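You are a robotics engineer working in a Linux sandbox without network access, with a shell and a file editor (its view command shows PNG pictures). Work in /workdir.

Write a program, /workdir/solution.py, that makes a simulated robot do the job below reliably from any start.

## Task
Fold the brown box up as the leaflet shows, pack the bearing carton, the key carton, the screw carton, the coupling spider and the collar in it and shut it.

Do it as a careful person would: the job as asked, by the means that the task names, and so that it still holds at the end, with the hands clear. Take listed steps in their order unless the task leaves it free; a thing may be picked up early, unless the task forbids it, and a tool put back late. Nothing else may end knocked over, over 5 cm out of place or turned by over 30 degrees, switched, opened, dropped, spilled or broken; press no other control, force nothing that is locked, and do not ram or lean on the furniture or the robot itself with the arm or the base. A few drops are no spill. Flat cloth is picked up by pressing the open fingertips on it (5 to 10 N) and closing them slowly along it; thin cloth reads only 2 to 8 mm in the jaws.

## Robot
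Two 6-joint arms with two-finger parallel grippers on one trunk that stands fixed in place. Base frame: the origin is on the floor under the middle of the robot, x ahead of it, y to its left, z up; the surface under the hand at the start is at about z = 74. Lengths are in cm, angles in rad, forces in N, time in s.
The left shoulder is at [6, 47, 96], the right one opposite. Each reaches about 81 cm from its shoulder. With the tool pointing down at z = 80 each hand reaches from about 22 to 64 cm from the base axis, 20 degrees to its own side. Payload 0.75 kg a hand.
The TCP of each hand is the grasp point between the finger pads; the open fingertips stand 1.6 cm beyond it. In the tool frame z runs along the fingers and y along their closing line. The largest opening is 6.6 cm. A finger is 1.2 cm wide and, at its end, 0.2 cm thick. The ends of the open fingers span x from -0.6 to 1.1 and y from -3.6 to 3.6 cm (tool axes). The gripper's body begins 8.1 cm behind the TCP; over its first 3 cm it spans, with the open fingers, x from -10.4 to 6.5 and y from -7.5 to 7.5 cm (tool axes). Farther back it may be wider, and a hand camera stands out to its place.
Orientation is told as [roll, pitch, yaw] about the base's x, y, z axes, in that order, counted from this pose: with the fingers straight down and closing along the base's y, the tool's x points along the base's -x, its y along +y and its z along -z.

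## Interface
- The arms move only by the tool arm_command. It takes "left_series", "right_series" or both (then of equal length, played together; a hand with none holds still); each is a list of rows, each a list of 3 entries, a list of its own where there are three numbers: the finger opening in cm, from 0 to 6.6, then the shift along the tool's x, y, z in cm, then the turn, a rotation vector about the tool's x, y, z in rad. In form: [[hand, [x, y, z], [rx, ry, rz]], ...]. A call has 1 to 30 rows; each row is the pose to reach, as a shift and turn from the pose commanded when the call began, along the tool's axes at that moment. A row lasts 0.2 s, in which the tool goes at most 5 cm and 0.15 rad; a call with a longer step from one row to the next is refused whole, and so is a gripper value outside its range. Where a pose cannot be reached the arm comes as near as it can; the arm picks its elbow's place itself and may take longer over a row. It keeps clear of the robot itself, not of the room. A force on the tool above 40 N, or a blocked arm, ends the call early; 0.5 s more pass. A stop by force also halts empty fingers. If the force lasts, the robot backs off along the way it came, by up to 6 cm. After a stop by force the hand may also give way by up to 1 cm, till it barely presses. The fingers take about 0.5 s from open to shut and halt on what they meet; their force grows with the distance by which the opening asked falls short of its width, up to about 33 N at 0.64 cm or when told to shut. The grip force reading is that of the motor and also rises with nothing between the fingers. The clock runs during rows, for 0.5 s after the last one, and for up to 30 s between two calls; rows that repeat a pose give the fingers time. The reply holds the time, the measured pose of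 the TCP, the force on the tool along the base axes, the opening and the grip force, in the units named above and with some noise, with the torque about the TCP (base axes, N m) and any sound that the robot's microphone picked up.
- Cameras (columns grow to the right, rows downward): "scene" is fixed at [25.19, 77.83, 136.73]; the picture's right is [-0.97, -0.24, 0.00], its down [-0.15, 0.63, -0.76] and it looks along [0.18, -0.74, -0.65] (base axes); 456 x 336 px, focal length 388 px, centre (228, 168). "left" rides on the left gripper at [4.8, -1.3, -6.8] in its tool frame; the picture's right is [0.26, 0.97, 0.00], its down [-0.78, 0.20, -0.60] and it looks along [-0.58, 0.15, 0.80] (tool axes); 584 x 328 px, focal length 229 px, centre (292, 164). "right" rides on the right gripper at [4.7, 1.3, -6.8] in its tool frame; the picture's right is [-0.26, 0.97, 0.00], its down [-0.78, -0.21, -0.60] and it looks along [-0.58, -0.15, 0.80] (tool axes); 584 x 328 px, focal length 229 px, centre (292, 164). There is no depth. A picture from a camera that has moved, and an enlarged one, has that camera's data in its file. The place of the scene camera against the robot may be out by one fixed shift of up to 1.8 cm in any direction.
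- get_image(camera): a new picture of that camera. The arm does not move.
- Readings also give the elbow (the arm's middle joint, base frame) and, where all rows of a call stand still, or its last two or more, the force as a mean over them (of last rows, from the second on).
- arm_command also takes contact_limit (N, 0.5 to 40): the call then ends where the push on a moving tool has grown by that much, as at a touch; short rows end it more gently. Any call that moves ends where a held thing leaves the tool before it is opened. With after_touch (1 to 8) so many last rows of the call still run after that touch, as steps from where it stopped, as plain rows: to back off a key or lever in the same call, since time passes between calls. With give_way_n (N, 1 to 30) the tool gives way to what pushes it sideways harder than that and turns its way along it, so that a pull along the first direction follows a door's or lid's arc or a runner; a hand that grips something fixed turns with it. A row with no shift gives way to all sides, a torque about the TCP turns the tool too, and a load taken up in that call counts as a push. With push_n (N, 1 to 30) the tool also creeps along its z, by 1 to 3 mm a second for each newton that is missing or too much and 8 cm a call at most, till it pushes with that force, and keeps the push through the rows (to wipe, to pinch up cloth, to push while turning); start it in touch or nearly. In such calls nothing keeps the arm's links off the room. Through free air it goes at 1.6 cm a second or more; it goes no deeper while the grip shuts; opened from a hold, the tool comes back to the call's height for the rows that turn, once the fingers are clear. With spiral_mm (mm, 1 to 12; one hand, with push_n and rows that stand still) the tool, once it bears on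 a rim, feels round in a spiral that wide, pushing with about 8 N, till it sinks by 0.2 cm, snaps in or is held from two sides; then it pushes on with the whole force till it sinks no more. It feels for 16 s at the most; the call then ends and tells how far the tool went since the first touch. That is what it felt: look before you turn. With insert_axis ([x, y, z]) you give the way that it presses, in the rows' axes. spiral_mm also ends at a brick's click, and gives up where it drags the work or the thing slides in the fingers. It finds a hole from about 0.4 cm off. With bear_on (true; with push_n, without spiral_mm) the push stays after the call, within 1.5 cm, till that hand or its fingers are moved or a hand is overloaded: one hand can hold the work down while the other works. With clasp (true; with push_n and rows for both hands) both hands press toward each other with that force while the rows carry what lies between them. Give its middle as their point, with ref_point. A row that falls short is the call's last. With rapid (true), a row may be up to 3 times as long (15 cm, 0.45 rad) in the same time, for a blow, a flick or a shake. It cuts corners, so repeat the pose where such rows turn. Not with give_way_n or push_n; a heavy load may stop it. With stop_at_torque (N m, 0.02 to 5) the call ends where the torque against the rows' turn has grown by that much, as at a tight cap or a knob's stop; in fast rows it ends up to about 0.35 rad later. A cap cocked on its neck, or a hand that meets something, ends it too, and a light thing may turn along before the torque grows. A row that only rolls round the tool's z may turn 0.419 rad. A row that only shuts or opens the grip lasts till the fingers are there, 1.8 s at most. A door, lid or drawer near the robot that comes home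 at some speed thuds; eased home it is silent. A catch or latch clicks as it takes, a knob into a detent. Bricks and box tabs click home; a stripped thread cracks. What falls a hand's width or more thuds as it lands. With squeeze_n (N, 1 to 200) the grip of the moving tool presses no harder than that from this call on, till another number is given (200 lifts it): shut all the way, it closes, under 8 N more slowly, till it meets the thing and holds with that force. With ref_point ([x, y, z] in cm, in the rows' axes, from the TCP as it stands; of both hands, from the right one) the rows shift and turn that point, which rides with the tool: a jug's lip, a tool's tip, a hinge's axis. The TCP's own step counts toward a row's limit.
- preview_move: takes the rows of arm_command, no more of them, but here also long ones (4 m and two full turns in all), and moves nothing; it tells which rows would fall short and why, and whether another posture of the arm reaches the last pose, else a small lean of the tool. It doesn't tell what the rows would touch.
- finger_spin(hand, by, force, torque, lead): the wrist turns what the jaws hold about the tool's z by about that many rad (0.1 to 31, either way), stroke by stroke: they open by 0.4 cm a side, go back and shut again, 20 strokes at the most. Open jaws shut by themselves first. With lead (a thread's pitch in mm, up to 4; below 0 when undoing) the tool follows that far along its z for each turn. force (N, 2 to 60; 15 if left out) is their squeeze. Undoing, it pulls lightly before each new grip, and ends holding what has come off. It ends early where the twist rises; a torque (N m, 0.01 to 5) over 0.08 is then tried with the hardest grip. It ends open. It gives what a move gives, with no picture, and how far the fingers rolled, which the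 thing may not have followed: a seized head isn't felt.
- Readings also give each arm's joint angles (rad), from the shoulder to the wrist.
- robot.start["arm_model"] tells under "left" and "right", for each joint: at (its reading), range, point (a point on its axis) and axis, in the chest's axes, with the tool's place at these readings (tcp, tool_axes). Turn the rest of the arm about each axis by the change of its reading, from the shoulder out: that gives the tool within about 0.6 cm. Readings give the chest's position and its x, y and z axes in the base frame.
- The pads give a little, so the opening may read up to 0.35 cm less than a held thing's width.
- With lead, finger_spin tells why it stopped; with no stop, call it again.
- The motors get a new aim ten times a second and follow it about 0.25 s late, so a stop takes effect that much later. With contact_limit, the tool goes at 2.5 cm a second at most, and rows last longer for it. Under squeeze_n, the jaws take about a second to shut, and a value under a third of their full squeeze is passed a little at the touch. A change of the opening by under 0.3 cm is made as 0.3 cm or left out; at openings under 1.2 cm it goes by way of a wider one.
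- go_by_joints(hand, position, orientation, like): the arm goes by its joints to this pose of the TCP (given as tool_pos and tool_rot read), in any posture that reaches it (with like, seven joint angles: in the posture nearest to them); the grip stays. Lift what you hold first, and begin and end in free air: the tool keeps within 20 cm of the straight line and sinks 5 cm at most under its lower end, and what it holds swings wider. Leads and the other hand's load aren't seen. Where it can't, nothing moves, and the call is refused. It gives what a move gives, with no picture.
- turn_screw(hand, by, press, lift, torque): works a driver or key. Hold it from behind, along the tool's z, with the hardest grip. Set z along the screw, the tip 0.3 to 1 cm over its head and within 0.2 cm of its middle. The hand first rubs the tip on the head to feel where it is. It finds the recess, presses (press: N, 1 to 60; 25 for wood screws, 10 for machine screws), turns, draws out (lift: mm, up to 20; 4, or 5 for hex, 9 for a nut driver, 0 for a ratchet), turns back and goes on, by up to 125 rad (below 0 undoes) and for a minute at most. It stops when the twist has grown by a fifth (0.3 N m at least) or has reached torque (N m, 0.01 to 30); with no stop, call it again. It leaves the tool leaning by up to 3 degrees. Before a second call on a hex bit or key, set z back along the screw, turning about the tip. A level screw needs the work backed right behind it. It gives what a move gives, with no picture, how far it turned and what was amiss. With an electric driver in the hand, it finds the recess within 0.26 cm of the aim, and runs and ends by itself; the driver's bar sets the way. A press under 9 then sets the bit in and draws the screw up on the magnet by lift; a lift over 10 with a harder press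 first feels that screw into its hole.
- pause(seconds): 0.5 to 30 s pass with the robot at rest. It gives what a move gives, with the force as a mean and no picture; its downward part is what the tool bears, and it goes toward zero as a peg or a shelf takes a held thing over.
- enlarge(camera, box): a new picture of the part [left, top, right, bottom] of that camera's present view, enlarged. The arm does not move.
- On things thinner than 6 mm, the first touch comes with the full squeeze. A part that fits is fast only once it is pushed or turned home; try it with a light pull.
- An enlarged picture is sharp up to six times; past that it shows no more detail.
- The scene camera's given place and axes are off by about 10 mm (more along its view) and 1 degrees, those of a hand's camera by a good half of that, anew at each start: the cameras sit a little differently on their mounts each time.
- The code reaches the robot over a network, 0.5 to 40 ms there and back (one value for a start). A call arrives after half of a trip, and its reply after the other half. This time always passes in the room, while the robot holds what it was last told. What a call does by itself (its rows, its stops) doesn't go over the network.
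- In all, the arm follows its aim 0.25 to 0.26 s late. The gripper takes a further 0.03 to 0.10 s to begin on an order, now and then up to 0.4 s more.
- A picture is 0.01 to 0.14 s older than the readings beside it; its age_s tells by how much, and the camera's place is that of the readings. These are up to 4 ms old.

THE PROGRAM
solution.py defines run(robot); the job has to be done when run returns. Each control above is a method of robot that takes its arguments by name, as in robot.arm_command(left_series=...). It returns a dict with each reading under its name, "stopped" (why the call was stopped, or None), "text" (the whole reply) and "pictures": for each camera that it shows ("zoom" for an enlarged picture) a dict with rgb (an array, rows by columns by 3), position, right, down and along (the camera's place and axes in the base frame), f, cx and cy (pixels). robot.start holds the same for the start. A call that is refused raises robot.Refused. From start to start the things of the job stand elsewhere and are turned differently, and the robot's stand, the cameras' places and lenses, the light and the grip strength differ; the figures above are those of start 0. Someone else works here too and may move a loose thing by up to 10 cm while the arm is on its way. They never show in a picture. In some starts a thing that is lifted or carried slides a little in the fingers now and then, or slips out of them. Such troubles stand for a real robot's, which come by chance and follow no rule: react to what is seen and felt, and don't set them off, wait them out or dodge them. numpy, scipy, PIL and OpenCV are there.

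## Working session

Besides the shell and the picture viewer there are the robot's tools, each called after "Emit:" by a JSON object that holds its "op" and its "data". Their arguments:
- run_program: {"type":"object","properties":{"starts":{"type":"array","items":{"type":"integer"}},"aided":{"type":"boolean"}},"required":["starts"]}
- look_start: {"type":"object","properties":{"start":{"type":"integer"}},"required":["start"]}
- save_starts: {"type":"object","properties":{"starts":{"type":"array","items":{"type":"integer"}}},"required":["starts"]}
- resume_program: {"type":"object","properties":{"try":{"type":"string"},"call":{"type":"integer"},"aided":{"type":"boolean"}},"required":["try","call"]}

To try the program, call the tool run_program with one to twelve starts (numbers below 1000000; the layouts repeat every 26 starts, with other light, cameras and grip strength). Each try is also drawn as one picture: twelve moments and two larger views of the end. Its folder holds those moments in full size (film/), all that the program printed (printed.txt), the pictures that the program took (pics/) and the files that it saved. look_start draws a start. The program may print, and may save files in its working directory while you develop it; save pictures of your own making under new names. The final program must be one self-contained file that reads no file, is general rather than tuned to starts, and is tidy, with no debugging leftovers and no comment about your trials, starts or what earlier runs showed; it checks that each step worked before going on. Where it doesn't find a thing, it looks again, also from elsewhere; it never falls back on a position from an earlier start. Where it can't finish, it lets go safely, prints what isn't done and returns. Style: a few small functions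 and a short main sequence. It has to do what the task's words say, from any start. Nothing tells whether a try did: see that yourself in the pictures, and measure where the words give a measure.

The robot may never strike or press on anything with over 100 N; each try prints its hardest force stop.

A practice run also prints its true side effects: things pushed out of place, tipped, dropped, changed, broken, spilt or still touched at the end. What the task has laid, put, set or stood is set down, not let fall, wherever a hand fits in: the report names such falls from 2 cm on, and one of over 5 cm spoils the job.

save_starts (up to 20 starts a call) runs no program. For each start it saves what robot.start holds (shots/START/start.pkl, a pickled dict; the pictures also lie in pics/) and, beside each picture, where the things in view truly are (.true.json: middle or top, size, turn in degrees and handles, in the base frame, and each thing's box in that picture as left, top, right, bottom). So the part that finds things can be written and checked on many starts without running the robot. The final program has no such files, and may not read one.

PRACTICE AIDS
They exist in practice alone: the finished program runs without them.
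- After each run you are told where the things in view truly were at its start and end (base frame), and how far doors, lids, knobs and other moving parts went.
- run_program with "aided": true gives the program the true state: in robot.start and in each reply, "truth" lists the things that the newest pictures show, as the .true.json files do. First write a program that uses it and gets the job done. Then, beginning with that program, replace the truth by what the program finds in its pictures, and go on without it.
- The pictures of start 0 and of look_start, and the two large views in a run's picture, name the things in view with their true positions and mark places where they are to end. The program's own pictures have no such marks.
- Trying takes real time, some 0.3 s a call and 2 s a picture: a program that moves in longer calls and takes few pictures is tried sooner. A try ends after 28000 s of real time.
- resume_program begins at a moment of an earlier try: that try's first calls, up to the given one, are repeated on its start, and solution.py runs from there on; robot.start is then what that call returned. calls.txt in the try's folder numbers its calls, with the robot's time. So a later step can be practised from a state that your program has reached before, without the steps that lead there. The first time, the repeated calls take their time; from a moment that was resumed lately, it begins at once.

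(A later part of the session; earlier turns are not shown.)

```bash
cd /workdir; cat src/20_box.py src/30_sight.py
```

```text
# ----------------------------------------------------------------------------------------- box

CARD = 0.3
Panel = namedtuple('Panel', 'parent pivot axis outline')


def both_halves(half):
    return half + [(-u, v) for u, v in half[::-1]]


def cutting_plan():
    """The flat blank. u runs away from the robot, v from the floor's middle toward the lid."""
    plan = {
        'floor': Panel(None, (0, 0), (0, 0), both_halves([(8.18, -8.65), (8.18, 8.65)])),
        'front wall': Panel('floor', (0, -8.65), (-1, 0), both_halves([(8.3, -13.46), (8.3, -8.65)])),
        'wall top': Panel('front wall', (0, -13.46), (-1, 0),
                          both_halves([(7.93, -14.12), (7.93, -13.46)])),
        'inner wall': Panel('wall top', (0, -14.12), (-1, 0), both_halves(
            [(2.72, -18.5), (2.95, -18.8), (6.0, -18.8), (6.27, -18.5), (7.56, -18.5), (7.93, -14.12)])),
        'back wall': Panel('floor', (0, 8.65), (1, 0), both_halves([(8.18, 8.65), (8.18, 13.45)])),
        'lid': Panel('back wall', (0, 13.45), (1, 0), both_halves([(7.82, 13.45), (7.82, 29.75)])),
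        'flap': Panel('lid', (0, 29.75), (1, 0), both_halves([(7.3, 29.75), (6.1, 33.72)])),
    }
    paired = {
        'side': ('floor', (8.15, 0), (0, -1), [(8.15, -8.32), (13, -8.32), (13, 8.32), (8.15, 8.32)]),
        'front ear': ('{} side', (0, -8.32), (-1, 0),
                      [(8.54, -8.32), (8.54, -14.13), (11.8, -14.13), (12.8, -12.13), (12.8, -8.32)]),
        'back ear': ('{} side', (0, 8.32), (1, 0),
                     [(12.8, 8.32), (12.8, 11.88), (11.8, 13.85), (8.55, 13.85), (8.55, 8.32)]),
        'wing': ('lid', (7.7, 0), (0, -1), [(7.7, 14.08), (8.6, 14.3), (9.25, 14.7), (10.18, 15.66),
                                            (10.97, 16.9), (11.8, 18.47), (11.8, 27.55), (7.7, 29.1)]),
    }
    for where, s in (('far', 1), ('near', -1)):
        for name, (parent, pivot, axis, outline) in paired.items():
            plan[f'{where} {name}'] = Panel(parent.format(where), (s * pivot[0], pivot[1]),
                                            (axis[0], s * axis[1]), [(s * u, v) for u, v in outline[::s]])
    return plan


PANELS = cutting_plan()


class Box:
    """Where the box lies and how far each panel is folded.

    The lid may point to either side; v is mirrored with it, so one plan serves for both.
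    """

    def __init__(self, place, lid_side):
        self.place = np.array(place, float)
        self.lid_side = lid_side
        self.folds = dict.fromkeys(PANELS, 0.0)

    def copy(self):
        other = Box(self.place, self.lid_side)
        other.folds.update(self.folds)
        return other

    @property
    def axes(self):
        return about_z(np.radians(self.place[2])) * [1, self.lid_side, 1]

    def to_base(self, points):
        return np.asarray(points, float) @ self.axes.T + [*self.place[:2], TABLE]

    def from_base(self, points):
        return (points - self.to_base([0, 0, 0])) @ self.axes

    def pose(self, tip, fingers, camera, width, push=NO_PUSH):
        """A pose given in the box's axes: where the fingers point, and the camera's side."""
        z = self.axes @ unit(fingers)
        y = unit(np.cross(z, self.axes @ camera))
        return Pose(self.to_base(tip), np.c_[np.cross(y, z), y, z], width, self.axes @ push)

    def panel_frames(self):
        """For each panel, the turn and the shift that take it from the plan to the box's axes."""
        frames = {None: (np.eye(3), CARD / 2 * UP)}
        for name, panel in PANELS.items():
            (axes, shift), pivot = frames[panel.parent], np.array([*panel.pivot, 0])
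            folded = axes @ turn(np.radians(self.folds[name]) * np.array([*panel.axis, 0]))
            frames[name] = folded, shift + (axes - folded) @ pivot
        return frames

    def folded(self, flat):
        """Takes points of the plan, listed by panel, to the box's axes."""
        frames = self.panel_frames()
        return np.vstack([flat[name] @ frames[name][0].T + frames[name][1] for name in PANELS])


# --------------------------------------------------------------------------------------- sight

STAND_FRONT, STAND_TOP = 19.0, 83.3
FINGER = np.array([(x, y, z) for z, xs, ys in (
    (1.6, (-0.1, 0.8), (0, 0.15)), (-3.4, (-2.2, 1.7), (0.35, 2.3)),
    (-4.9, (-2.7, 2.7), (0.45, 2.6)), (-8.1, (-1.9, 1.9), (0.6, 2.6))) for x in xs for y in ys])


def edge_points(spacing, along=0.0, outward=0.0, off_face=0.0):
    """Points on the edges of both faces of each panel, nudged by the given amounts."""
    flat = {}
    for name, panel in PANELS.items():
        corners, rim = np.array([(*corner, 0) for corner in panel.outline]), []
        for a, b in zip(corners, np.roll(corners, -1, 0)):
            nudge = along * unit(b - a) + outward * np.cross(unit(b - a), UP)
            rim += list(np.linspace(a, b, int(np.linalg.norm(b - a) / spacing) + 1, False) + nudge)
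        flat[name] = np.vstack([rim + face * (CARD / 2 + off_face) * UP for face in (1, -1)])
    return flat


def carried_by(name, hinge):
    return name is not None and (name == hinge or carried_by(PANELS[name].parent, hinge))


CORNERS = edge_points(3.0)
CORNER_SPLITS = np.cumsum([len(points) for points in CORNERS.values()])[:-1]
EDGES = [edge_points(0.2, *nudge) for nudge in 0.01 * np.eye(4, 3, -1)]
MOVES_WITH = np.repeat([[carried_by(name, hinge) for hinge in PANELS] for name in PANELS],
                       [len(points) for points in EDGES[0].values()], 0)


def grown(mask, pixels):
    """The mask widened, or narrowed, by so many pixels."""
    disc = cv2.getStructuringElement(cv2.MORPH_ELLIPSE, (2 * abs(pixels) + 1,) * 2)
    return (cv2.dilate if pixels > 0 else cv2.erode)(mask.astype(np.uint8), disc) > 0


def filled(shape, clouds):
    """A mask of the convex hulls of these clouds of pixels."""
    mask = np.zeros(shape, np.uint8)
    for cloud in clouds:
        cv2.fillConvexPoly(mask, cv2.convexHull((16 * cloud).astype(np.int32)), 1, shift=4)
    return mask > 0


def halved(image):
    return cv2.resize(np.float32(image), None, fx=0.5, fy=0.5, interpolation=cv2.INTER_AREA)


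def sample(image, pixels, outside=0):
    return ndimage.map_coordinates(image, pixels.T[::-1], order=0, cval=outside)


class View:
    """A picture from a hand's camera, sorted into card, background and hidden parts."""

    def __init__(self, arm, picture):
        eye, camera = camera_frame(picture)
        axes = camera @ arm.seat[1].T
        self.encoders = arm.joints(Pose(eye + axes @ (FINGERTIP - arm.seat[0]), axes, arm.width))
        self.arm, self.opening, self.shape = arm, arm.width, picture['rgb'].shape[:2]
        self.focal, self.centre = picture['f'], np.array([picture['cx'], picture['cy']]) - 0.5
        self.locate(arm.offsets, arm.mount)
        self.measure_colours(picture['rgb'])
        fingers = filled(self.shape, self.finger_pixels())
        self.fingers = grown(grown(grown(fingers, 22) & (self.light < 0.5), -2), 5)
        self.grid = np.indices(self.shape).transpose(1, 2, 0)[..., ::-1]
        behind_stand = self.on_level(self.grid, STAND_TOP)[..., 0] < STAND_FRONT
        self.hidden = self.fingers | behind_stand | grown(grown(self.light < 0.2, -3), 6)
        self.card = ((self.warmth > -0.17) & (self.warmth < 0.45) & ~self.hidden
                     & (np.abs(self.green - 0.12 * self.warmth) < 0.06))
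        self.ground = (self.warmth < -0.33) & (self.light > 0.25) & ~self.hidden
        self.votes = halved(1.0 * self.card - self.ground)
        self.shade = halved(self.card * np.clip((0.72 - self.light) / 0.15, -1, 1))
        self.edges, self.normals = self.trace_edges()

    def locate(self, offsets, mount):
        self.tcp, self.hand = self.arm.chain(self.encoders + offsets)[:2]
        self.eye = self.tcp + self.hand @ (self.arm.seat[0] + mount[:3])
        self.axes = self.hand @ turn(mount[3:]) @ self.arm.seat[1]

    def pixels(self, points):
        seen = (points - self.eye) @ self.axes
        return seen[..., :2] / np.maximum(seen[..., 2:], 0.5) * self.focal + self.centre

    def finger_pixels(self):
        corners = FINGER + [0, self.opening / 2, 0]
        return self.pixels(self.tcp + np.array([corners, corners * [1, -1, 1]]) @ self.hand.T)

    def on_level(self, pixels, height):
        rays = np.insert((pixels - self.centre) / self.focal, 2, 1, -1) @ self.axes.T
        return self.eye + rays * (height - self.eye[2]) / np.minimum(rays[..., 2:], -0.01)

    def measure_colours(self, rgb):
        """Brightness and two shades of colour, all against the lit card."""
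        self.rgb = cv2.GaussianBlur(rgb.astype(np.float32), (0, 0), 0.8)
        red, green, blue = np.moveaxis(np.log(self.rgb + 8), 2, 0)
        shades = np.dstack([self.rgb.mean(2), red - blue, green - (red + blue) / 2])
        glaring = self.rgb[..., 0] > 248
        card = (shades[..., 0] > 90) & (np.abs(shades - self.arm.card_shade)[..., 1:] < [0.17, 0.07]).all(2)
        if (card & ~glaring).mean() > 0.03:
            self.arm.card_shade = np.median(shades[card & ~glaring], 0)
        shades[glaring & (shades[..., 0] > 205) & (red - blue > 0.1), 1:] = self.arm.card_shade[1:]
        self.light = shades[..., 0] / self.arm.card_shade[0]
        self.warmth, self.green = np.moveaxis(shades - self.arm.card_shade, 2, 0)[1:]

    def trace_edges(self):
        """Points where the card borders on the background, and the outward directions there."""
        warm = self.warmth > -0.27
        border = warm & grown(~warm, 1) & grown(self.card, 2) & grown(self.ground, 3) & ~self.hidden
        points = np.argwhere(border[3:-3, 3:-3])[:, ::-1] + 3.0
        smooth = cv2.GaussianBlur(self.warmth, (0, 0), 1.2)
        normals = -np.c_[sample(np.gradient(smooth, axis=1), points), sample(np.gradient(smooth, axis=0), points)]
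        normals /= np.linalg.norm(normals, axis=1, keepdims=True) + 1e-9
        steps = np.arange(-2.5, 3.6, 0.5)
        across = points[:, None] + steps[:, None] * normals[:, None]
        tint = self.rgb[..., 0] - np.exp(self.arm.card_shade[1] - 0.3) * self.rgb[..., 2]
        fall = np.maximum(-np.diff(ndimage.map_coordinates(tint, across.T[::-1], order=1).T), 1e-3) ** 2
        return points + (fall @ steps[1:] / fall.sum(1))[:, None] * normals, normals

    def agreement(self, corners, upright=()):
        """How well a box with these corners covers card, and its upright panels shaded card."""
        pixels = dict(zip(PANELS, np.split(self.pixels(corners) / 2 - 0.25, CORNER_SPLITS)))
        return (self.votes[filled(self.votes.shape, pixels.values())].sum()
                + self.shade[filled(self.shade.shape, map(pixels.get, upright))].sum())

    def outline(self, box, edges):
        """The numbers, pixels and outward directions of the edge points on the box's outline."""
        points, along, outward, off_face = edges
        sight = points - self.eye
        facing = [((nudged - points) * sight).sum(1) > 0 for nudged in (outward, off_face)]
        kept = np.flatnonzero((facing[0] != facing[1]) & ~sample(self.hidden, self.pixels(points), True))
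        pixels = self.pixels(points[kept])
        normals = (self.pixels(along[kept]) - pixels)[:, ::-1] * [1, -1]
        away = self.pixels((outward + off_face - points)[kept]) - pixels
        normals *= (np.sign((normals * away).sum(1)) / (np.linalg.norm(normals, axis=1) + 1e-12))[:, None]
        body = filled(self.shape, np.split(self.pixels(box.to_base(box.folded(CORNERS))), CORNER_SPLITS))
        free = ~sample(body, pixels + 2 * normals) & ~sample(body, pixels + 4 * normals)
        return kept[free], pixels[free], normals[free]

    def match(self, box, edges, scale):
        """Pairs seen edges with the outline: the points' numbers, the misses and their weights."""
        numbers, pixels, normals = self.outline(box, edges)
        drawn, seen = np.c_[pixels, 2 * scale * normals], np.c_[self.edges, 2 * scale * self.normals]
        distance, nearest = cKDTree(seen).query(drawn, distance_upper_bound=4 * scale)
        self.found, self.expected = (distance < 2.2).sum(), len(distance)
        near = np.isfinite(distance)
        numbers, self.targets, self.across = numbers[near], self.edges[nearest[near]], normals[near]
        self.marks = box.from_base(edges[0][numbers])
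        self.weights = 1 / (1 + (distance[near] / (1.5 * scale)) ** 2)
        return numbers, ((self.targets - pixels[near]) * self.across).sum(1)

    def slopes(self, points):
        """How far the matched points move across the outline for each cm that they move."""
        return np.stack([((self.pixels(points + step) - self.pixels(points)) * self.across).sum(1) * 100
                         for step in 0.01 * np.eye(3)], 1)


def fit(box, views, loose=(), scales=(10, 10, 6, 6, 4, 4, 2, 2, 1, 1, 1), place_play=(3, 3, 10),
        camera_play=(0.05, 0.002)):
    """Fits the box's place, its folds and the cameras to the edges; returns the share found."""
    play = np.r_[place_play, [20 if name in loose else 0.3 for name in PANELS],
                 np.tile(np.repeat(camera_play, 3), len(views))]
    moved, first = np.zeros(len(play)), 3 + len(PANELS)
    for scale in scales:
        edges, frames = [box.to_base(box.folded(flat)) for flat in EDGES], box.panel_frames()
        pivots = box.to_base([frames[name][0] @ [*p.pivot, 0] + frames[name][1] for name, p in PANELS.items()])
        hinges = box.lid_side * np.array([box.axes @ frames[name][0] @ [*p.axis, 0] for name, p in PANELS.items()])
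        system, wanted = np.diag(play ** -2.0), -moved / play ** 2
        for i, view in enumerate(views):
            numbers, misses = view.match(box, edges, scale)
            points = edges[0][numbers]
            slopes, rows = view.slopes(points), np.zeros((len(points), len(play)))
            rows[:, :3] = np.c_[slopes[:, :2], np.radians(np.cross(points - pivots[0], slopes)[:, 2])]
            rows[:, 3:first] = MOVES_WITH[numbers] * np.radians(
                np.cross(points, slopes) @ hinges.T + slopes @ np.cross(pivots, hinges).T)
            rows[:, first + 6 * i:][:, :6] = -np.c_[slopes, np.cross(points - view.eye, slopes)]
            weighted = rows.T * view.weights ** 2 / (6 * scale)
            system, wanted = system + weighted @ rows, wanted + weighted @ misses
        step = np.linalg.solve(system, wanted)
        moved += step
        box.place += step[:3]
        box.folds = dict(zip(PANELS, list(box.folds.values()) + step[3:first]))
        for view, change in zip(views, step[first:].reshape(-1, 6)):
            view.eye, view.axes = view.eye + change[:3], turn(change[3:]) @ view.axes
    return sum(view.found for view in views) / max(sum(view.expected for view in views), 100)


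def search(box, views, places):
    """Puts the box at the best of these places, given with the lid's side."""
    corners = box.folded(CORNERS)

    def score(place):
        return sum(view.agreement(Box(place[:3], place[3]).to_base(corners)) for view in views)

    *box.place[:], box.lid_side = max(places, key=score)


def recognise(box, views, loose):
    """Refines the expected place and folds, trying the loose panels at all angles."""
    def score(folds):
        other = box.copy()
        other.folds.update(folds)
        corners = other.to_base(other.folded(CORNERS))
        upright = [panel for name in folds if name.endswith(' ear') for panel in (name, PANELS[name].parent)]
        return (sum(view.agreement(corners, upright) for view in views)
                - 0.3 * sum(abs(fold - box.folds[name]) for name, fold in folds.items()))

    def angles(name):
        return box.folds[name], *range(-56 if name.endswith(' ear') else 0, 121, 8)

    for _ in range(2):
        for names in [loose] if len(loose) < 3 else zip(loose):
            box.folds.update(max((dict(zip(names, folds)) for folds in product(*map(angles, names))), key=score))
        fit(box, views, (), (10, 10, 6, 4, 2, 1))
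    return fit(box, views, loose, (4, 4, 3, 2, 2, 1, 1, 1))
```

```bash
cd /workdir; cat src/32_look.py src/35_hold.py src/40_crease.py
```

```text
# ------------------------------------------------------------------------------------- looking

def looking(arm, point, heading, distance, tilt=0.0, roll=0.0):
    """A pose whose camera sees the point beyond the open fingers, facing along the heading."""
    axes = Rotation.from_euler('xyz', [roll, tilt, heading], degrees=True).as_matrix() * [-1, 1, -1]
    sight = [4.4, -1.3 * arm.side, -8.4] + distance * np.array([-0.33, 0.09 * arm.side, 0.94])
    return Pose(point - axes @ sight, axes, OPEN)


def resting(arm):
    return Pose(np.array([32.0, 42.0 * arm.side, TABLE + 24]), np.diag([-1.0, 1.0, -1.0]), OPEN)


def take_view(rig, arm):
    return View(arm, rig.robot.get_image(camera=arm.name)['pictures'][arm.name])


def around(box, distance, step, angle):
    shifts, turns = np.arange(-distance, distance + 0.1, step), np.arange(-angle, angle + 1, 5 * step)
    return [(*(box.place + change), box.lid_side) for change in product(shifts, shifts, turns)]


def spot_blank(box, view):
    """Matches the flat blank in one view, however far off the camera is, and returns it or None."""
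    anywhere = [product(range(24, 55, 3), range(-30, 31, 3), range(-90, 90, 15), [side]) for side in (1, -1)]
    for places in (around(box, 0, 1, 0), around(box, 9, 1.5, 15), *anywhere):
        seen = box.copy()
        view.locate(view.arm.offsets, view.arm.mount)
        search(seen, [view], places)
        share = fit(seen, [view], (), (20, 20, 12, 12, 8, 8, 5, 3, 2, 1, 1, 1), camera_play=(1.5, 0.06))
        if share > 0.8 and view.found > 200:
            return seen
    return None


def spot_fingertips(views):
    """The pixels of the two fingertips in the views of one hand."""
    dark = np.float32(np.median([view.light for view in views], 0) < 0.6)
    tips = []
    for corners in views[0].finger_pixels():
        x, y = corners[0].astype(int)
        drawn = np.float32(filled(dark.shape, [corners])[y - 12:y + 24, x - 18:x + 18])
        misfit = cv2.matchTemplate(dark[y - 26:y + 38, x - 32:x + 32], drawn, cv2.TM_SQDIFF)
        tips.append(corners[0] + cv2.minMaxLoc(misfit)[2] - 14)
    return np.array(tips)


def adjust(rig, box, views, fingertips):
    """Fits joint offsets, camera mounts and the blank's place; returns the views that agree."""
    play = np.tile(np.repeat([0.06, 0.06, 0.4, 0.01], 3), 2)

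    def misses(values):
        box.place[:] = values[24:]
        for arm, (offsets, mount) in zip(rig.arms, values[:24].reshape(2, 2, 6).copy()):
            arm.offsets, arm.mount = offsets, mount
        for view in views:
            view.locate(view.arm.offsets, view.arm.mount)
            yield (((view.pixels(box.to_base(view.marks)) - view.targets) * view.across).sum(1) * view.weights)[::4]
            if view.arm in fingertips:
                yield (view.finger_pixels()[:, 0] - fingertips[view.arm]).ravel()

    values = np.concatenate([np.r_[arm.offsets, arm.mount] for arm in rig.arms] + [box.place])
    values = least_squares(lambda x: np.concatenate([*misses(x), 2 * x[:24] / play]), values, max_nfev=6).x
    errors = [np.sqrt(np.mean(miss ** 2)) for miss in misses(values) if len(miss) > 4]
    for arm in rig.arms:
        arm.aim = arm.pose()
    return [view for view, error in zip(views, errors) if error < max(1.5, max(errors) / 2)]


def settle(rig, box, views):
    """Adjusts everything, leaving out views that disagree, and tells whether enough remained."""
    own = {arm: [view for view in views if view.arm is arm] for arm in rig.arms}
    if min(map(len, own.values())) < 7:
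        return False
    agreeing = adjust(rig, box, views, {arm: spot_fingertips(own[arm]) for arm in own})
    return agreeing == views or settle(rig, box, agreeing)


def viewpoints(arm, box, count):
    """Varied poses from which this hand sees the blank."""
    poses = []
    for along, heading, distance, tilt, roll in 2 * qmc.Halton(5, scramble=False).random(400) - 1:
        point = box.to_base([0, 7 + 20 * along, 0])
        pose = looking(arm, point, 180 * heading, 34 + 8 * distance, 25 * tilt, 25 * roll)
        x, y, z = pose.tip
        if arm.reaches(pose, 0.2) and 22 < x < 50 and y * arm.side > -12 and z > TABLE + 16:
            poses.append(pose)
    return sorted(poses[:count], key=lambda pose: arm.joints(pose)[5])


def calibrate(rig):
    """Finds the flat blank and learns from its outline where the hands and cameras truly are."""
    box = Box([36, 0, 0], 1)
    for aside in (6, 15, 10):
        views = []
        for arm in rig.arms:
            rig.travel({other: resting(other) for other in rig.arms})
            poses, looks = [looking(arm, [36, aside * arm.side, TABLE], 0, 40)], 0
            while poses:
                rig.travel({arm: poses.pop(0)})
                rig.restate(arm)
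                view = take_view(rig, arm)
                seen = spot_blank(box, view)
                if seen:
                    box = box if views else seen
                    views.append(view)
                    adjust(rig, box, views, {})
                looks += 1
                if looks == 1:
                    poses = viewpoints(arm, box, 12)
        if settle(rig, box, views):
            return box
    raise Failed('the flat box was not found')


def overlooking(arm, point, distance, more=0.0):
    """A pose from which the hand sees the point from its own side, turned by so much more."""
    for tilt, aside in product(range(0, -31, -5), range(0, 10, 3)):
        pose = looking(arm, np.add(point, [0, aside * arm.side, 0]), -90 * arm.side + more, distance, tilt)
        if arm.reaches(pose, 0.1):
            return pose
    return resting(arm)


def stand_back(rig, box, more=0.0):
    """Takes each hand to where it has a good view of its end of the box."""
    for arm in rig.arms:
        rig.rise(arm, 10)
    rig.travel({arm: overlooking(arm, box.to_base([0, v, 0]), 33 + more / 4, more)
                for arm, v in zip(rig.ends(box), (22, -11))})


def look(rig, box, *loose):
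    """Stands back and measures where the box lies and how far the loose panels are folded."""
    for more in (0, 25, -15):
        stand_back(rig, box, more)
        views = [take_view(rig, arm) for arm in rig.arms]
        for places in (around(box, 0, 1, 0), around(box, 12, 1.5, 30)):
            seen = box.copy()
            search(seen, views, places)
            share = recognise(seen, views, loose)
            if share > 0.7:
                box.place, box.folds = seen.place, seen.folds
                return share
    raise Failed('the box was not recognised')


def glance(rig, box, arm):
    """Checks from close by that the box has not moved, and refines its place for this hand."""
    view, seen = take_view(rig, arm), box.copy()
    share = fit(seen, [view], (), (6, 4, 3, 2, 2, 1, 1), place_play=(0.3, 0.3, 0.5), camera_play=(0.01, 0.001))
    if share > 0.55:
        box.place = seen.place
    elif share < 0.35 and view.expected > 120:
        raise Failed('the box is not where it was')
    return share, view.expected


def approach(rig, box, arm, pose, height=9.0):
    """Brings the hand over a pose, with a last glance at the box between the open fingers."""
    rig.hover(arm, pose._replace(width=OPEN), height)
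    glance(rig, box, arm)
    if pose.width < OPEN:
        rig.move(arm, arm.aim._replace(width=pose.width))


def let_go(rig):
    """Opens the hands, lifts them off the work and frees their grip of any limit."""
    for arm in rig.arms:
        arm.aim, arm.laden = arm.pose(), False
        free = arm.aim._replace(width=min(arm.width + 2, OPEN))
        for pose in (free, shifted(free, 5 * (UP - free.axes[:, 2]))):
            with suppress(Blocked):
                rig.play({arm: arm.straight([pose], 1.5, 0.1)}, wait=3, squeeze_n=200)


def until(rig, box, goal, done, step, loose=(), tries=4):
    """Repeats a step until a look at the box shows that it has worked."""
    while not done():
        if not tries:
            raise Failed(f'could not {goal}')
        tries -= 1
        try:
            step()
        except Failed as trouble:
            print(f'While trying to {goal}: {trouble}')
            let_go(rig)
        look(rig, box, *loose)


# ------------------------------------------------------------------------------------- holding

def check_card(arm, what):
    if not 0.08 < arm.width < 0.6:
        raise Failed(f'the {what} is not between the fingers')


def pin(rig, box, arm, spot, lean, camera, force=21.0):
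    """Holds the flat card down with the shut hand, which leans toward v."""
    def pressing():
        pose = box.pose([*spot, CARD], [0, sin(lean), -cos(lean)], [0, camera, 0], 0, -force * UP)
        return pose._replace(tip=pose.tip + 0.45 * np.sign(pose.axes[2, 0]) * pose.axes[:, 0])

    approach(rig, box, arm, pressing())
    rig.land(arm, pressing())
    rig.move(arm, pressing())


def leaning(arm, tip, camera):
    """The most upright pose of the shut hand that reaches this point."""
    away = unit((tip - arm.shoulder) * [1, 1, 0])
    for lean in range(8, 42, 2):
        z = sin(lean) * away - cos(lean) * UP
        y = unit(np.cross(z, camera))
        pose = Pose(tip, np.c_[np.cross(y, z), y, z], 0)
        if arm.reaches(pose, 0.05):
            break
    return shifted(pose, (tip[2] - lowest(pose)) * UP)


def drag(rig, box, goal):
    """Slides the box along the table under the fingertips of both hands."""
    lid_spot = next((spot for spot in ([0, 25, CARD], [3, 25, CARD], [3, 21, CARD])
                     if box.to_base(spot)[0] > 28 and abs(box.to_base(spot)[1]) < 24), [3, 17, CARD])
    floor_spot = [0, -7, CARD]
    if box.folds['front wall'] > 45:
        lid_spot, floor_spot = [0, 22, CARD], [0.7, 0.2, CARD]
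    back, front = rig.ends(box)
    grips = (back, lid_spot, (0, back.side, 0)), (front, floor_spot, (-1, 0, 0))
    for arm, spot, camera in grips:
        approach(rig, box, arm, leaning(arm, box.to_base(spot), camera))
        rig.land(arm, leaning(arm, box.to_base(spot), camera))
    places = np.linspace(box.place, goal, int(np.abs((goal - box.place) * [1.5, 1.5, 0.6]).max()) + 4)
    paths = {}
    for arm, spot, camera in grips:
        poses = [leaning(arm, Box(place, box.lid_side).to_base(spot), camera) for place in places]
        way = poses[-1].tip - poses[0].tip
        way /= max(np.linalg.norm(way), 1.0)
        press = 7 + 4 * np.linalg.norm(way) - 2 * way @ unit(poses[0].tip - arm.shoulder)
        paths[arm] = ([poses[0]._replace(push=-press * UP)] * 2
                      + [pose._replace(push=5 * way - press * UP) for pose in poses + poses[-1:] * 2]
                      + poses[-1:])
    box.place = goal.copy()
    rig.play(paths)


def bring(rig, box, x, y, leeway=1.0, v=0.0):
    """Lays the box square at a place that suits the next step; it matters most at this v."""
    goal = Box([x, y * box.lid_side, 0], box.lid_side)

    def there():
        miss = box.to_base([0, v, 0]) - goal.to_base([0, v, 0])
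        return (np.abs([*miss[:2], box.place[2]]) < leeway * np.array([0.9, 1.2, 3.5])).all()

    until(rig, box, 'slide the box into reach', there, partial(drag, rig, box, goal.place), tries=7)


def bring_between_hands(rig, box, leeway):
    """Lays the box where both hands reach into it, with its lid clear of the tools on the left."""
    bring(rig, box, 33, -5.5 if box.lid_side > 0 else 0, leeway)


# ------------------------------------------------------------------------------------ creasing

# For each panel: the box's place and leeway, the hand (0 on the lid's side), a point of the hinge,
# the way outward, its length, and the camera's side and the hand's tilt for lifting and swinging.
Layout = namedtuple('Layout', 'station hand hinge outward length lifting swinging')
LAYOUTS = {
    'near side': Layout((40.6, -8, 1), 1, (-8.15, -1.5), (-1, 0), 4.85, (0, -1, 10), (0, 1, -25)),
    'far side': Layout((33.3, -8.5, 1), 1, (8.15, -1.5), (1, 0), 4.85, (0, -1, 10), (0, 1, -25)),
    'inner wall': Layout((34, -8, 3), 1, (0, -14.12), (0, -1), 4.38, (-1, 0, 10), None),
    'far wing': Layout((34, -8, 1.5), 0, (7.7, 24), (1, 0), 4.1, (0, 1, 10), (0, -1, -22)),
    'near wing': Layout((40, -14, 1), 0, (-7.7, 24), (-1, 0), 4.1, (0, 1, 10), (0, -1, -18)),
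    'flap': Layout((39, -14, 2), 0, (0, 29.75), (0, 1), 3.97, (1, 0, 10), (1, 0, 5)),
}


class Crease:
    """Poses of a hand that is open across a panel's hinge.

    Points and forces are (outward from the hinge, up from the table).
    """

    def __init__(self, box, layout, stance):
        self.box, self.tilt = box, stance[2]
        self.hinge, self.camera = np.array([*layout.hinge, 0.0]), np.array([*stance[:2], 0.0])
        self.plane = np.array([[*layout.outward, 0.0], UP])

    def pose(self, point, roll, width=OPEN, push=(0, 0)):
        """The outer fingertip is at the point, and the hand is rolled in over the hinge."""
        across, square = np.array([[cos(roll), sin(roll)], [sin(roll), -cos(roll)]]) @ self.plane
        fingers = cos(self.tilt) * square - sin(self.tilt) * self.camera
        camera = cos(self.tilt) * self.camera + sin(self.tilt) * square
        tip = self.hinge + point @ self.plane - width / 2 * across - 0.45 * np.sign(self.tilt) * camera
        return self.box.pose(tip, fingers, camera, width, push @ self.plane)

    def outer_tip(self, pose):
        corner = pose.tip + 0.45 * np.sign(self.tilt) * pose.axes[:, 0]
        tips = corner + np.outer([-0.5, 0.5], pose.width * pose.axes[:, 1])
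        return max((self.box.from_base(tips) - self.hinge) @ self.plane.T, key=lambda tip: tip[0])


def outside(fold, radius):
    """A point on a panel's outer face."""
    return radius * np.array([cos(fold), sin(fold)]) + CARD / 2 * np.array([sin(fold), 1 - cos(fold)])


def pinch_up(rig, box, name):
    """Lifts a flat panel a little by one fingertip pressed against its edge.

    The other fingertip bears on the card behind the hinge and slides toward it meanwhile,
    so that its friction keeps up the pinch.
    """
    layout = LAYOUTS[name]
    arm, crease = rig.ends(box)[layout.hand], Crease(box, layout, layout.lifting)
    length, width = layout.length, layout.length + 0.9

    def standing(lift, gap=0.0, push=(-4, -19)):
        return crease.pose((length + gap, max(lift, 0)), bearing([width, lift - CARD]), width, push)

    def pinching(fold):
        span = outside(fold, length) + [0.1, 0.05 - CARD]
        pose = crease.pose(outside(fold, length), bearing(span), np.linalg.norm(span), (-6, -19))
        return pose._replace(width=length + np.interp(fold, [2, 9.5], [0.3, -1.2]))

    bring(rig, box, *layout.station, layout.hinge[1])
    approach(rig, box, arm, standing(-0.4, 0.7))
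    rig.land(arm, standing(-0.4, 0.7))
    rig.move(arm, standing(-0.4, 0.7, (0, -1)), standing(-0.4, -0.7, (0, -1)), step=0.3)
    crease.hinge += (crease.outer_tip(arm.pose())[0] - length) * crease.plane[0]
    rig.move(arm, standing(-0.3))
    rig.move(arm, standing(0.05), swing=0.012)
    rig.move(arm, pinching(0), squeeze_n=24, wait=3)
    rig.move(arm, *map(pinching, (1, 2, 3.5, 5, 6.5, 8, 9.5, *range(12, 43, 3))), wait=8)
    rig.move(arm, crease.pose((length + 0.7, 2.0), 10), squeeze_n=200)
    box.folds[name] = 15


def swing_over(rig, box, name, pinned, most, force, lean=4):
    """Takes a lifted edge on the finger's face, swings the panel over and lets the crease set."""
    layout = LAYOUTS[name]
    arm, crease = rig.ends(box)[layout.hand], Crease(box, layout, layout.swinging)

    def pushing(fold, push=5.0):
        roll, width = np.interp(fold, [40, 130], [-4, -lean]), np.interp(fold, [60, 120], [OPEN, 2.5])
        if fold < 80:
            depth = np.interp(fold, [14, 45], [0.9, 1.1]) * np.array([cos(80), sin(80)])
            return crease.pose(outside(fold, layout.length) - depth, roll, width, (-push, 0))
        return crease.pose(outside(fold, layout.length - 1.1), roll, width, (-push * sin(fold), push * cos(fold)))

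    def beside():
        return crease.pose((layout.length + 0.7, 0), -4)

    bring(rig, box, *layout.station[:2], 2.5, layout.hinge[1])
    pin(rig, box, rig.ends(box)[1 - layout.hand], *pinned)
    approach(rig, box, arm, beside())
    rig.land(arm, beside())
    rig.move(arm, shifted(beside(), 0.1 * UP), *map(pushing, np.linspace(12, 40, 8)))
    rig.move(arm, *map(pushing, np.linspace(45, 90, 8)))
    rig.move(arm, *map(pushing, np.linspace(95, most, 8)), pushing(most, force))
    rig.robot.pause(seconds=10)
    rig.move(arm, *[pushing(fold, 0) for fold in np.linspace(most, 80, 6)], crease.pose((2, 9), -4), wait=0)
    box.folds[name] = 0.6 * most


def lift_edge(rig, box, name):
    until(rig, box, f'lift the {name}', lambda: box.folds[name] > 9, partial(pinch_up, rig, box, name), (name,), 6)


def fold_up(rig, box, name, wanted, swings):
    """Folds a panel till it stays at the wanted angle, by these swings, each firmer than the last."""
    lift_edge(rig, box, name)
    until(rig, box, f'fold the {name}', lambda: box.folds[name] > wanted,
          lambda: swing_over(rig, box, name, *swings.pop(0)),
          tuple(other for other in PANELS if carried_by(other, name)), len(swings))


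def fold_sides(rig, box):
    for name, u in (('near side', 1), ('far side', -1)):
        fold_up(rig, box, name, 87, [(((u, 3), -36, -1), 150, force) for force in (17, 20, 23, 24)])


def fold_lid_edges(rig, box):
    pinned = (0, 17.5), 36, 1
    for name in ('far wing', 'near wing'):
        fold_up(rig, box, name, 86, [(pinned, most, 8) for most in (152, 157, 162, 162)])
    fold_up(rig, box, 'flap', 54, [(pinned, most, 6, 20) for most in (108, 114, 120, 120)])
```

```bash
cd /workdir; cat src/50_walls.py src/60_parts.py
```

```text
# --------------------------------------------------------------------------------------- walls

# For each ear: the box's place and leeway, and where and how the other hand holds it down.
EARS = {
    'far back ear': ((32.8, -7.8, 1.1), ((0, -11.5), 15, 1)),
    'far front ear': ((33, -8, 2), ((0, 15), -10, -1)),
    'near back ear': ((37.3, -7, 1.5), ((0, -11.5), 25, 1)),
    'near front ear': ((37.3, -7, 1.8), ((0, 15), -10, -1)),
}


def turn_ear(rig, box, arm, where, end):
    """Takes an ear between the fingers and turns it in, far enough to spring back square."""
    s, name = (1 if where == 'far' else -1), f'{where} {end} ear'
    start = box.folds[name] if box.folds[name] > 20 else -20
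    along = np.array([0, 1 if end == 'back' else -1, 0])
    fingers = np.array([0.05, -0.08, 0]) * (name == 'far back ear') - UP

    def astride(fold, side, width, camera):
        rising, inward = np.array([s * cos(side), 0, sin(side)]), np.array([-s * sin(side), 0, cos(side)])
        ear = cos(fold) * along + sin(fold) * inward
        tip = [8.15 * s, 0, -0.6] + 8.32 * along + 3.5 * rising + 4.2 * ear
        return box.pose(tip, fingers, camera * ear, width)

    def path(camera):
        turning = [astride(fold, 88, 0, camera) for fold in np.linspace(max(start, 0), 154, 16)]
        return [astride(start, box.folds[where + ' side'], OPEN, camera)._replace(axes=turning[0].axes),
                *turning]

    camera = min((1, -1), key=lambda c: max(abs(arm.joints(pose)[5]) for pose in path(c)))
    approach(rig, box, arm, path(camera)[0])
    first, shut, *poses = path(camera)
    rig.move(arm, first, shut._replace(width=2), shut, step=1.5, squeeze_n=20, wait=3)
    check_card(arm, 'ear')
    rig.move(arm, *poses, swing=0.1, wait=20)
    rig.move(arm, *[astride(fold, 87, 2.5 * (fold < 125), camera) for fold in range(145, 84, -15)],
             swing=0.14, wait=0, squeeze_n=200)
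    rig.rise(arm, 9)
    box.folds[name] = 82


def fold_ear(rig, box, name):
    def step():
        (station, pinned), (where, end, _) = EARS[name], name.split()
        arm, other = rig.ends(box)[::1 if end == 'back' else -1]
        bring(rig, box, *station)
        pin(rig, box, other, *pinned, 16)
        turn_ear(rig, box, arm, where, end)

    until(rig, box, f'turn in the {name}', lambda: box.folds[name] > 55, step, (name,))


def at_front(box, v, z, roll, width, finger, push=NO_PUSH):
    """The hand rolled toward the front wall, with its inner (1) or outer (-1) fingertip at v, z."""
    across = np.array([0, cos(roll), sin(roll)])
    return box.pose([0, v, z] - finger * width / 2 * across, [0, sin(roll), -cos(roll)], [-1, 0, 0], width, push)


def raise_front(rig, box, arm):
    """Slides one finger under the lifted edge and swings the front wall up on it."""
    path = [(-20.0, 0.15), (-18.0, 0.15), (-16.5, 1.8)]
    path += [(-8.65 - 7.3 * cos(angle), 7.3 * sin(angle)) for angle in range(25, 106, 10)]
    approach(rig, box, arm, at_front(box, *path[0], 45, OPEN, -1), 12)
    poses = [at_front(box, v, z, 45, OPEN, -1) for v, z in path]
    rig.land(arm, shifted(poses[0], -0.05 * UP))
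    for i in range(0, 12, 3):
        rig.move(arm, *poses[i:i + 3], step=1.0)
    rig.move(arm, at_front(box, -13, 6.5, 45, OPEN, -1), at_front(box, -22, 6.5, 45, OPEN, -1))


def roll_front(rig, box, arm):
    """Rolls the inner wall over the ears, the narrow top first, and works its foot to the wall."""
    def rolling(fold):
        top, radius = min(0.8 * fold, 85), np.interp(fold, [0, 60, 100, 150], [0.6, 1.1, 2.1, 3.9])
        v = -8.65 + 0.66 * sin(top) + radius * sin(fold) - 0.15 * cos(fold)
        z = 4.96 + 0.66 * cos(top) + radius * cos(fold) + 0.15 * sin(fold)
        roll = np.interp(fold, [30, 140], [45, 0])
        push = 20 / (radius + 0.66) * np.array([0, max(cos(fold), 0), -sin(fold)])
        return at_front(box, v, z, roll, 3.5 if fold < 80 else (v + 8.7) / cos(roll), 1, push)

    poses = [at_front(box, -8.65 - 6.5 * cos(angle), 6.5 * sin(angle), 45, 3.2, 1) for angle in range(38, 89, 10)]
    rig.move(arm, at_front(box, -18, 5, 45, 3.2, 1))
    rig.move(arm, *poses, step=1.0)
    for fold in range(0, 150, 30):
        rig.move(arm, *map(rolling, range(fold + 3, fold + 31, 3)))
    for roll in (0, 8, 0, -8, -16):
        rig.move(arm, at_front(box, -8.3, 1.5, roll, 0, 1), wait=2)
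    rig.move(arm, *[at_front(box, 0.06 * roll - 7.07, 1.3, roll, 1.5, 1, -5 * UP) for roll in (-18, -2)], swing=0.02)
    rig.move(arm, at_front(box, -8.3, 1.9, 0, 3, 0), wait=4)
    box.folds.update({'front wall': 90, 'wall top': 85, 'inner wall': 95})


def press_home(rig, box, arm):
    """Presses the rolled wall down, so that its tabs go fully into their slots."""
    def on_top(height, force):
        return box.pose([0, -8.15, height], -UP, [0, -1, 0], 5, -force * UP)

    approach(rig, box, arm, on_top(6, 0))
    rig.move(arm, on_top(6, 0))
    for force in (0, 8, 16, 24):
        rig.move(arm, on_top(5.1, force), step=0.4)
    rig.move(arm, on_top(6, 0), shifted(on_top(10, 0), box.axes @ [0, -5, 0]))
    box.folds.update({'wall top': 90, 'inner wall': 90})


def fold_front(rig, box):
    def step():
        back, front = rig.ends(box)
        bring(rig, box, 36, -8 if box.lid_side > 0 else 2, 2.5)  # clear of the tools on the left
        pin(rig, box, back, (0, 7), -22, -1)
        raise_front(rig, box, front)
        roll_front(rig, box, front)
        press_home(rig, box, front)

    rig.clicks = 0
    until(rig, box, 'lock the front wall', lambda: rig.clicks >= 2 and box.folds['front wall'] > 80, step, ('front wall',), 1)


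def fold_box(rig, box):
    fold_sides(rig, box)
    lift_edge(rig, box, 'inner wall')
    for name in EARS:
        fold_ear(rig, box, name)
    fold_front(rig, box)
    fold_lid_edges(rig, box)


# --------------------------------------------------------------------------------------- parts

# A part's shape is a bar of this size, repeated at each turn after which it looks the same. Then
# its width in the fingers, its place (u, v) in the box, the fingers' line there, and its colour.
Part = namedtuple('Part', 'bar symmetry width slot closing colour')
PARTS = {
    'bearing carton': Part((5.2, 5.2, 1.8), 90, 5.2, (-2.8, 4.0), (1, 0, 0),
                           lambda view: -1.2 - 1.3 * view.warmth),
    'key carton': Part((5.6, 3.6, 1.8), 180, 3.6, (0.0, -3.9), (1, 0, 0),
                       lambda view: np.minimum(2.3 * view.green - 0.25, -2 * view.warmth)),
    'screw carton': Part((5.0, 4.0, 2.0), 180, 4.0, (3.4, 4.0), (1, 0, 0),
                         lambda view: np.minimum(1.6 * view.light * view.warmth - 0.25, 1.2 - 5 * np.abs(view.green))),
    'coupling spider': Part((4.4, 1.0, 1.6), 60, 4.2, (-4.7, -2.4), (0, 1, 0),
                            lambda view: -0.5 - 2 * view.green),
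    'collar': Part((3.9, 1.1, 1.6), 30, 4.0, (4.7, -2.4), (0, 1, 0),
                   lambda view: 0.8 - 1.8 * view.light - 3 * np.abs(view.green + 0.08) * (view.light > 0.2)
                   - np.maximum(view.warmth + 0.25, 0)),
}


def bars(name):
    """The corners of the bars that make up a part, from the middle of its foot."""
    corners = np.array(list(product((-0.5, 0.5), (-0.5, 0.5), (0, 1)))) * PARTS[name].bar
    return np.array([corners @ about_z(np.radians(yaw)) for yaw in range(0, 180, PARTS[name].symmetry)])


BARS = {name: bars(name) for name in PARTS}


def part_corners(name, place):
    return BARS[name] @ about_z(np.radians(place[3])).T + place[:3]


def ground_at(box, point):
    """The height of the card or the table under a point."""
    u, v, _ = box.from_base(point)
    return TABLE + CARD * (abs(u) < 8.2 and -8.7 < v < 30)


def fit_part(view, name, place, blob):
    """Lays a part's shape over a blob of its colour; returns how well it fits, and its place."""
    covered = filled(view.shape, [view.grid[blob]])
    votes = cv2.GaussianBlur(np.float32(~view.fingers * (1.6 * covered + 0.6 * blob - 1)), (0, 0), 1.2)

    def shape(other):
        return filled(view.shape, view.pixels(part_corners(name, other)))

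    turns = range(0, PARTS[name].symmetry, 15)
    for step in (0.8, 0.5, 0.3, 0.2, 0.1, 0.05):
        changes = product((0, -step, step), (0, -step, step), [0], turns if step > 0.3 else (0, -20 * step, 20 * step))
        place = max((place + change for change in changes), key=lambda other: votes[shape(other)].sum())
    drawn = shape(place)
    spill = (blob & ~grown(drawn, 2)).sum() / blob.sum()
    unseen = sample(view.fingers, view.pixels(part_corners(name, place)), True).mean()
    return min(covered[drawn].mean(), 3 * blob[drawn].mean()) - 2 * spill - unseen, place


def spot_part(view, box, name):
    """How well the best match of a part in this view fits, and its place (x, y, z, yaw)."""
    colour, height = PARTS[name].colour(view), PARTS[name].bar[2]
    matches = [(0, None)]
    for threshold in (-0.3, 0, 0.2, 0.4):
        labels = ndimage.label(grown(grown((colour > threshold) & ~view.fingers, 1), -1))[0]
        for number in np.flatnonzero(np.bincount(labels[colour > 0.25])[1:] > 40) + 1:
            blob = labels == number
            middle = view.on_level(view.grid[blob].mean(0), TABLE + height / 2)
            place = np.array([*middle[:2], ground_at(box, middle), 0])
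            size = filled(view.shape, view.pixels(part_corners(name, place))).sum()
            nearby = 20 < middle[0] < 78 and abs(middle[1]) < 54 and np.linalg.norm(middle - view.eye) < 46
            if nearby and 0.2 * size < blob.sum() < 1.6 * size:
                matches.append(fit_part(view, name, place, blob))
    return max(matches, key=lambda match: match[0])
```

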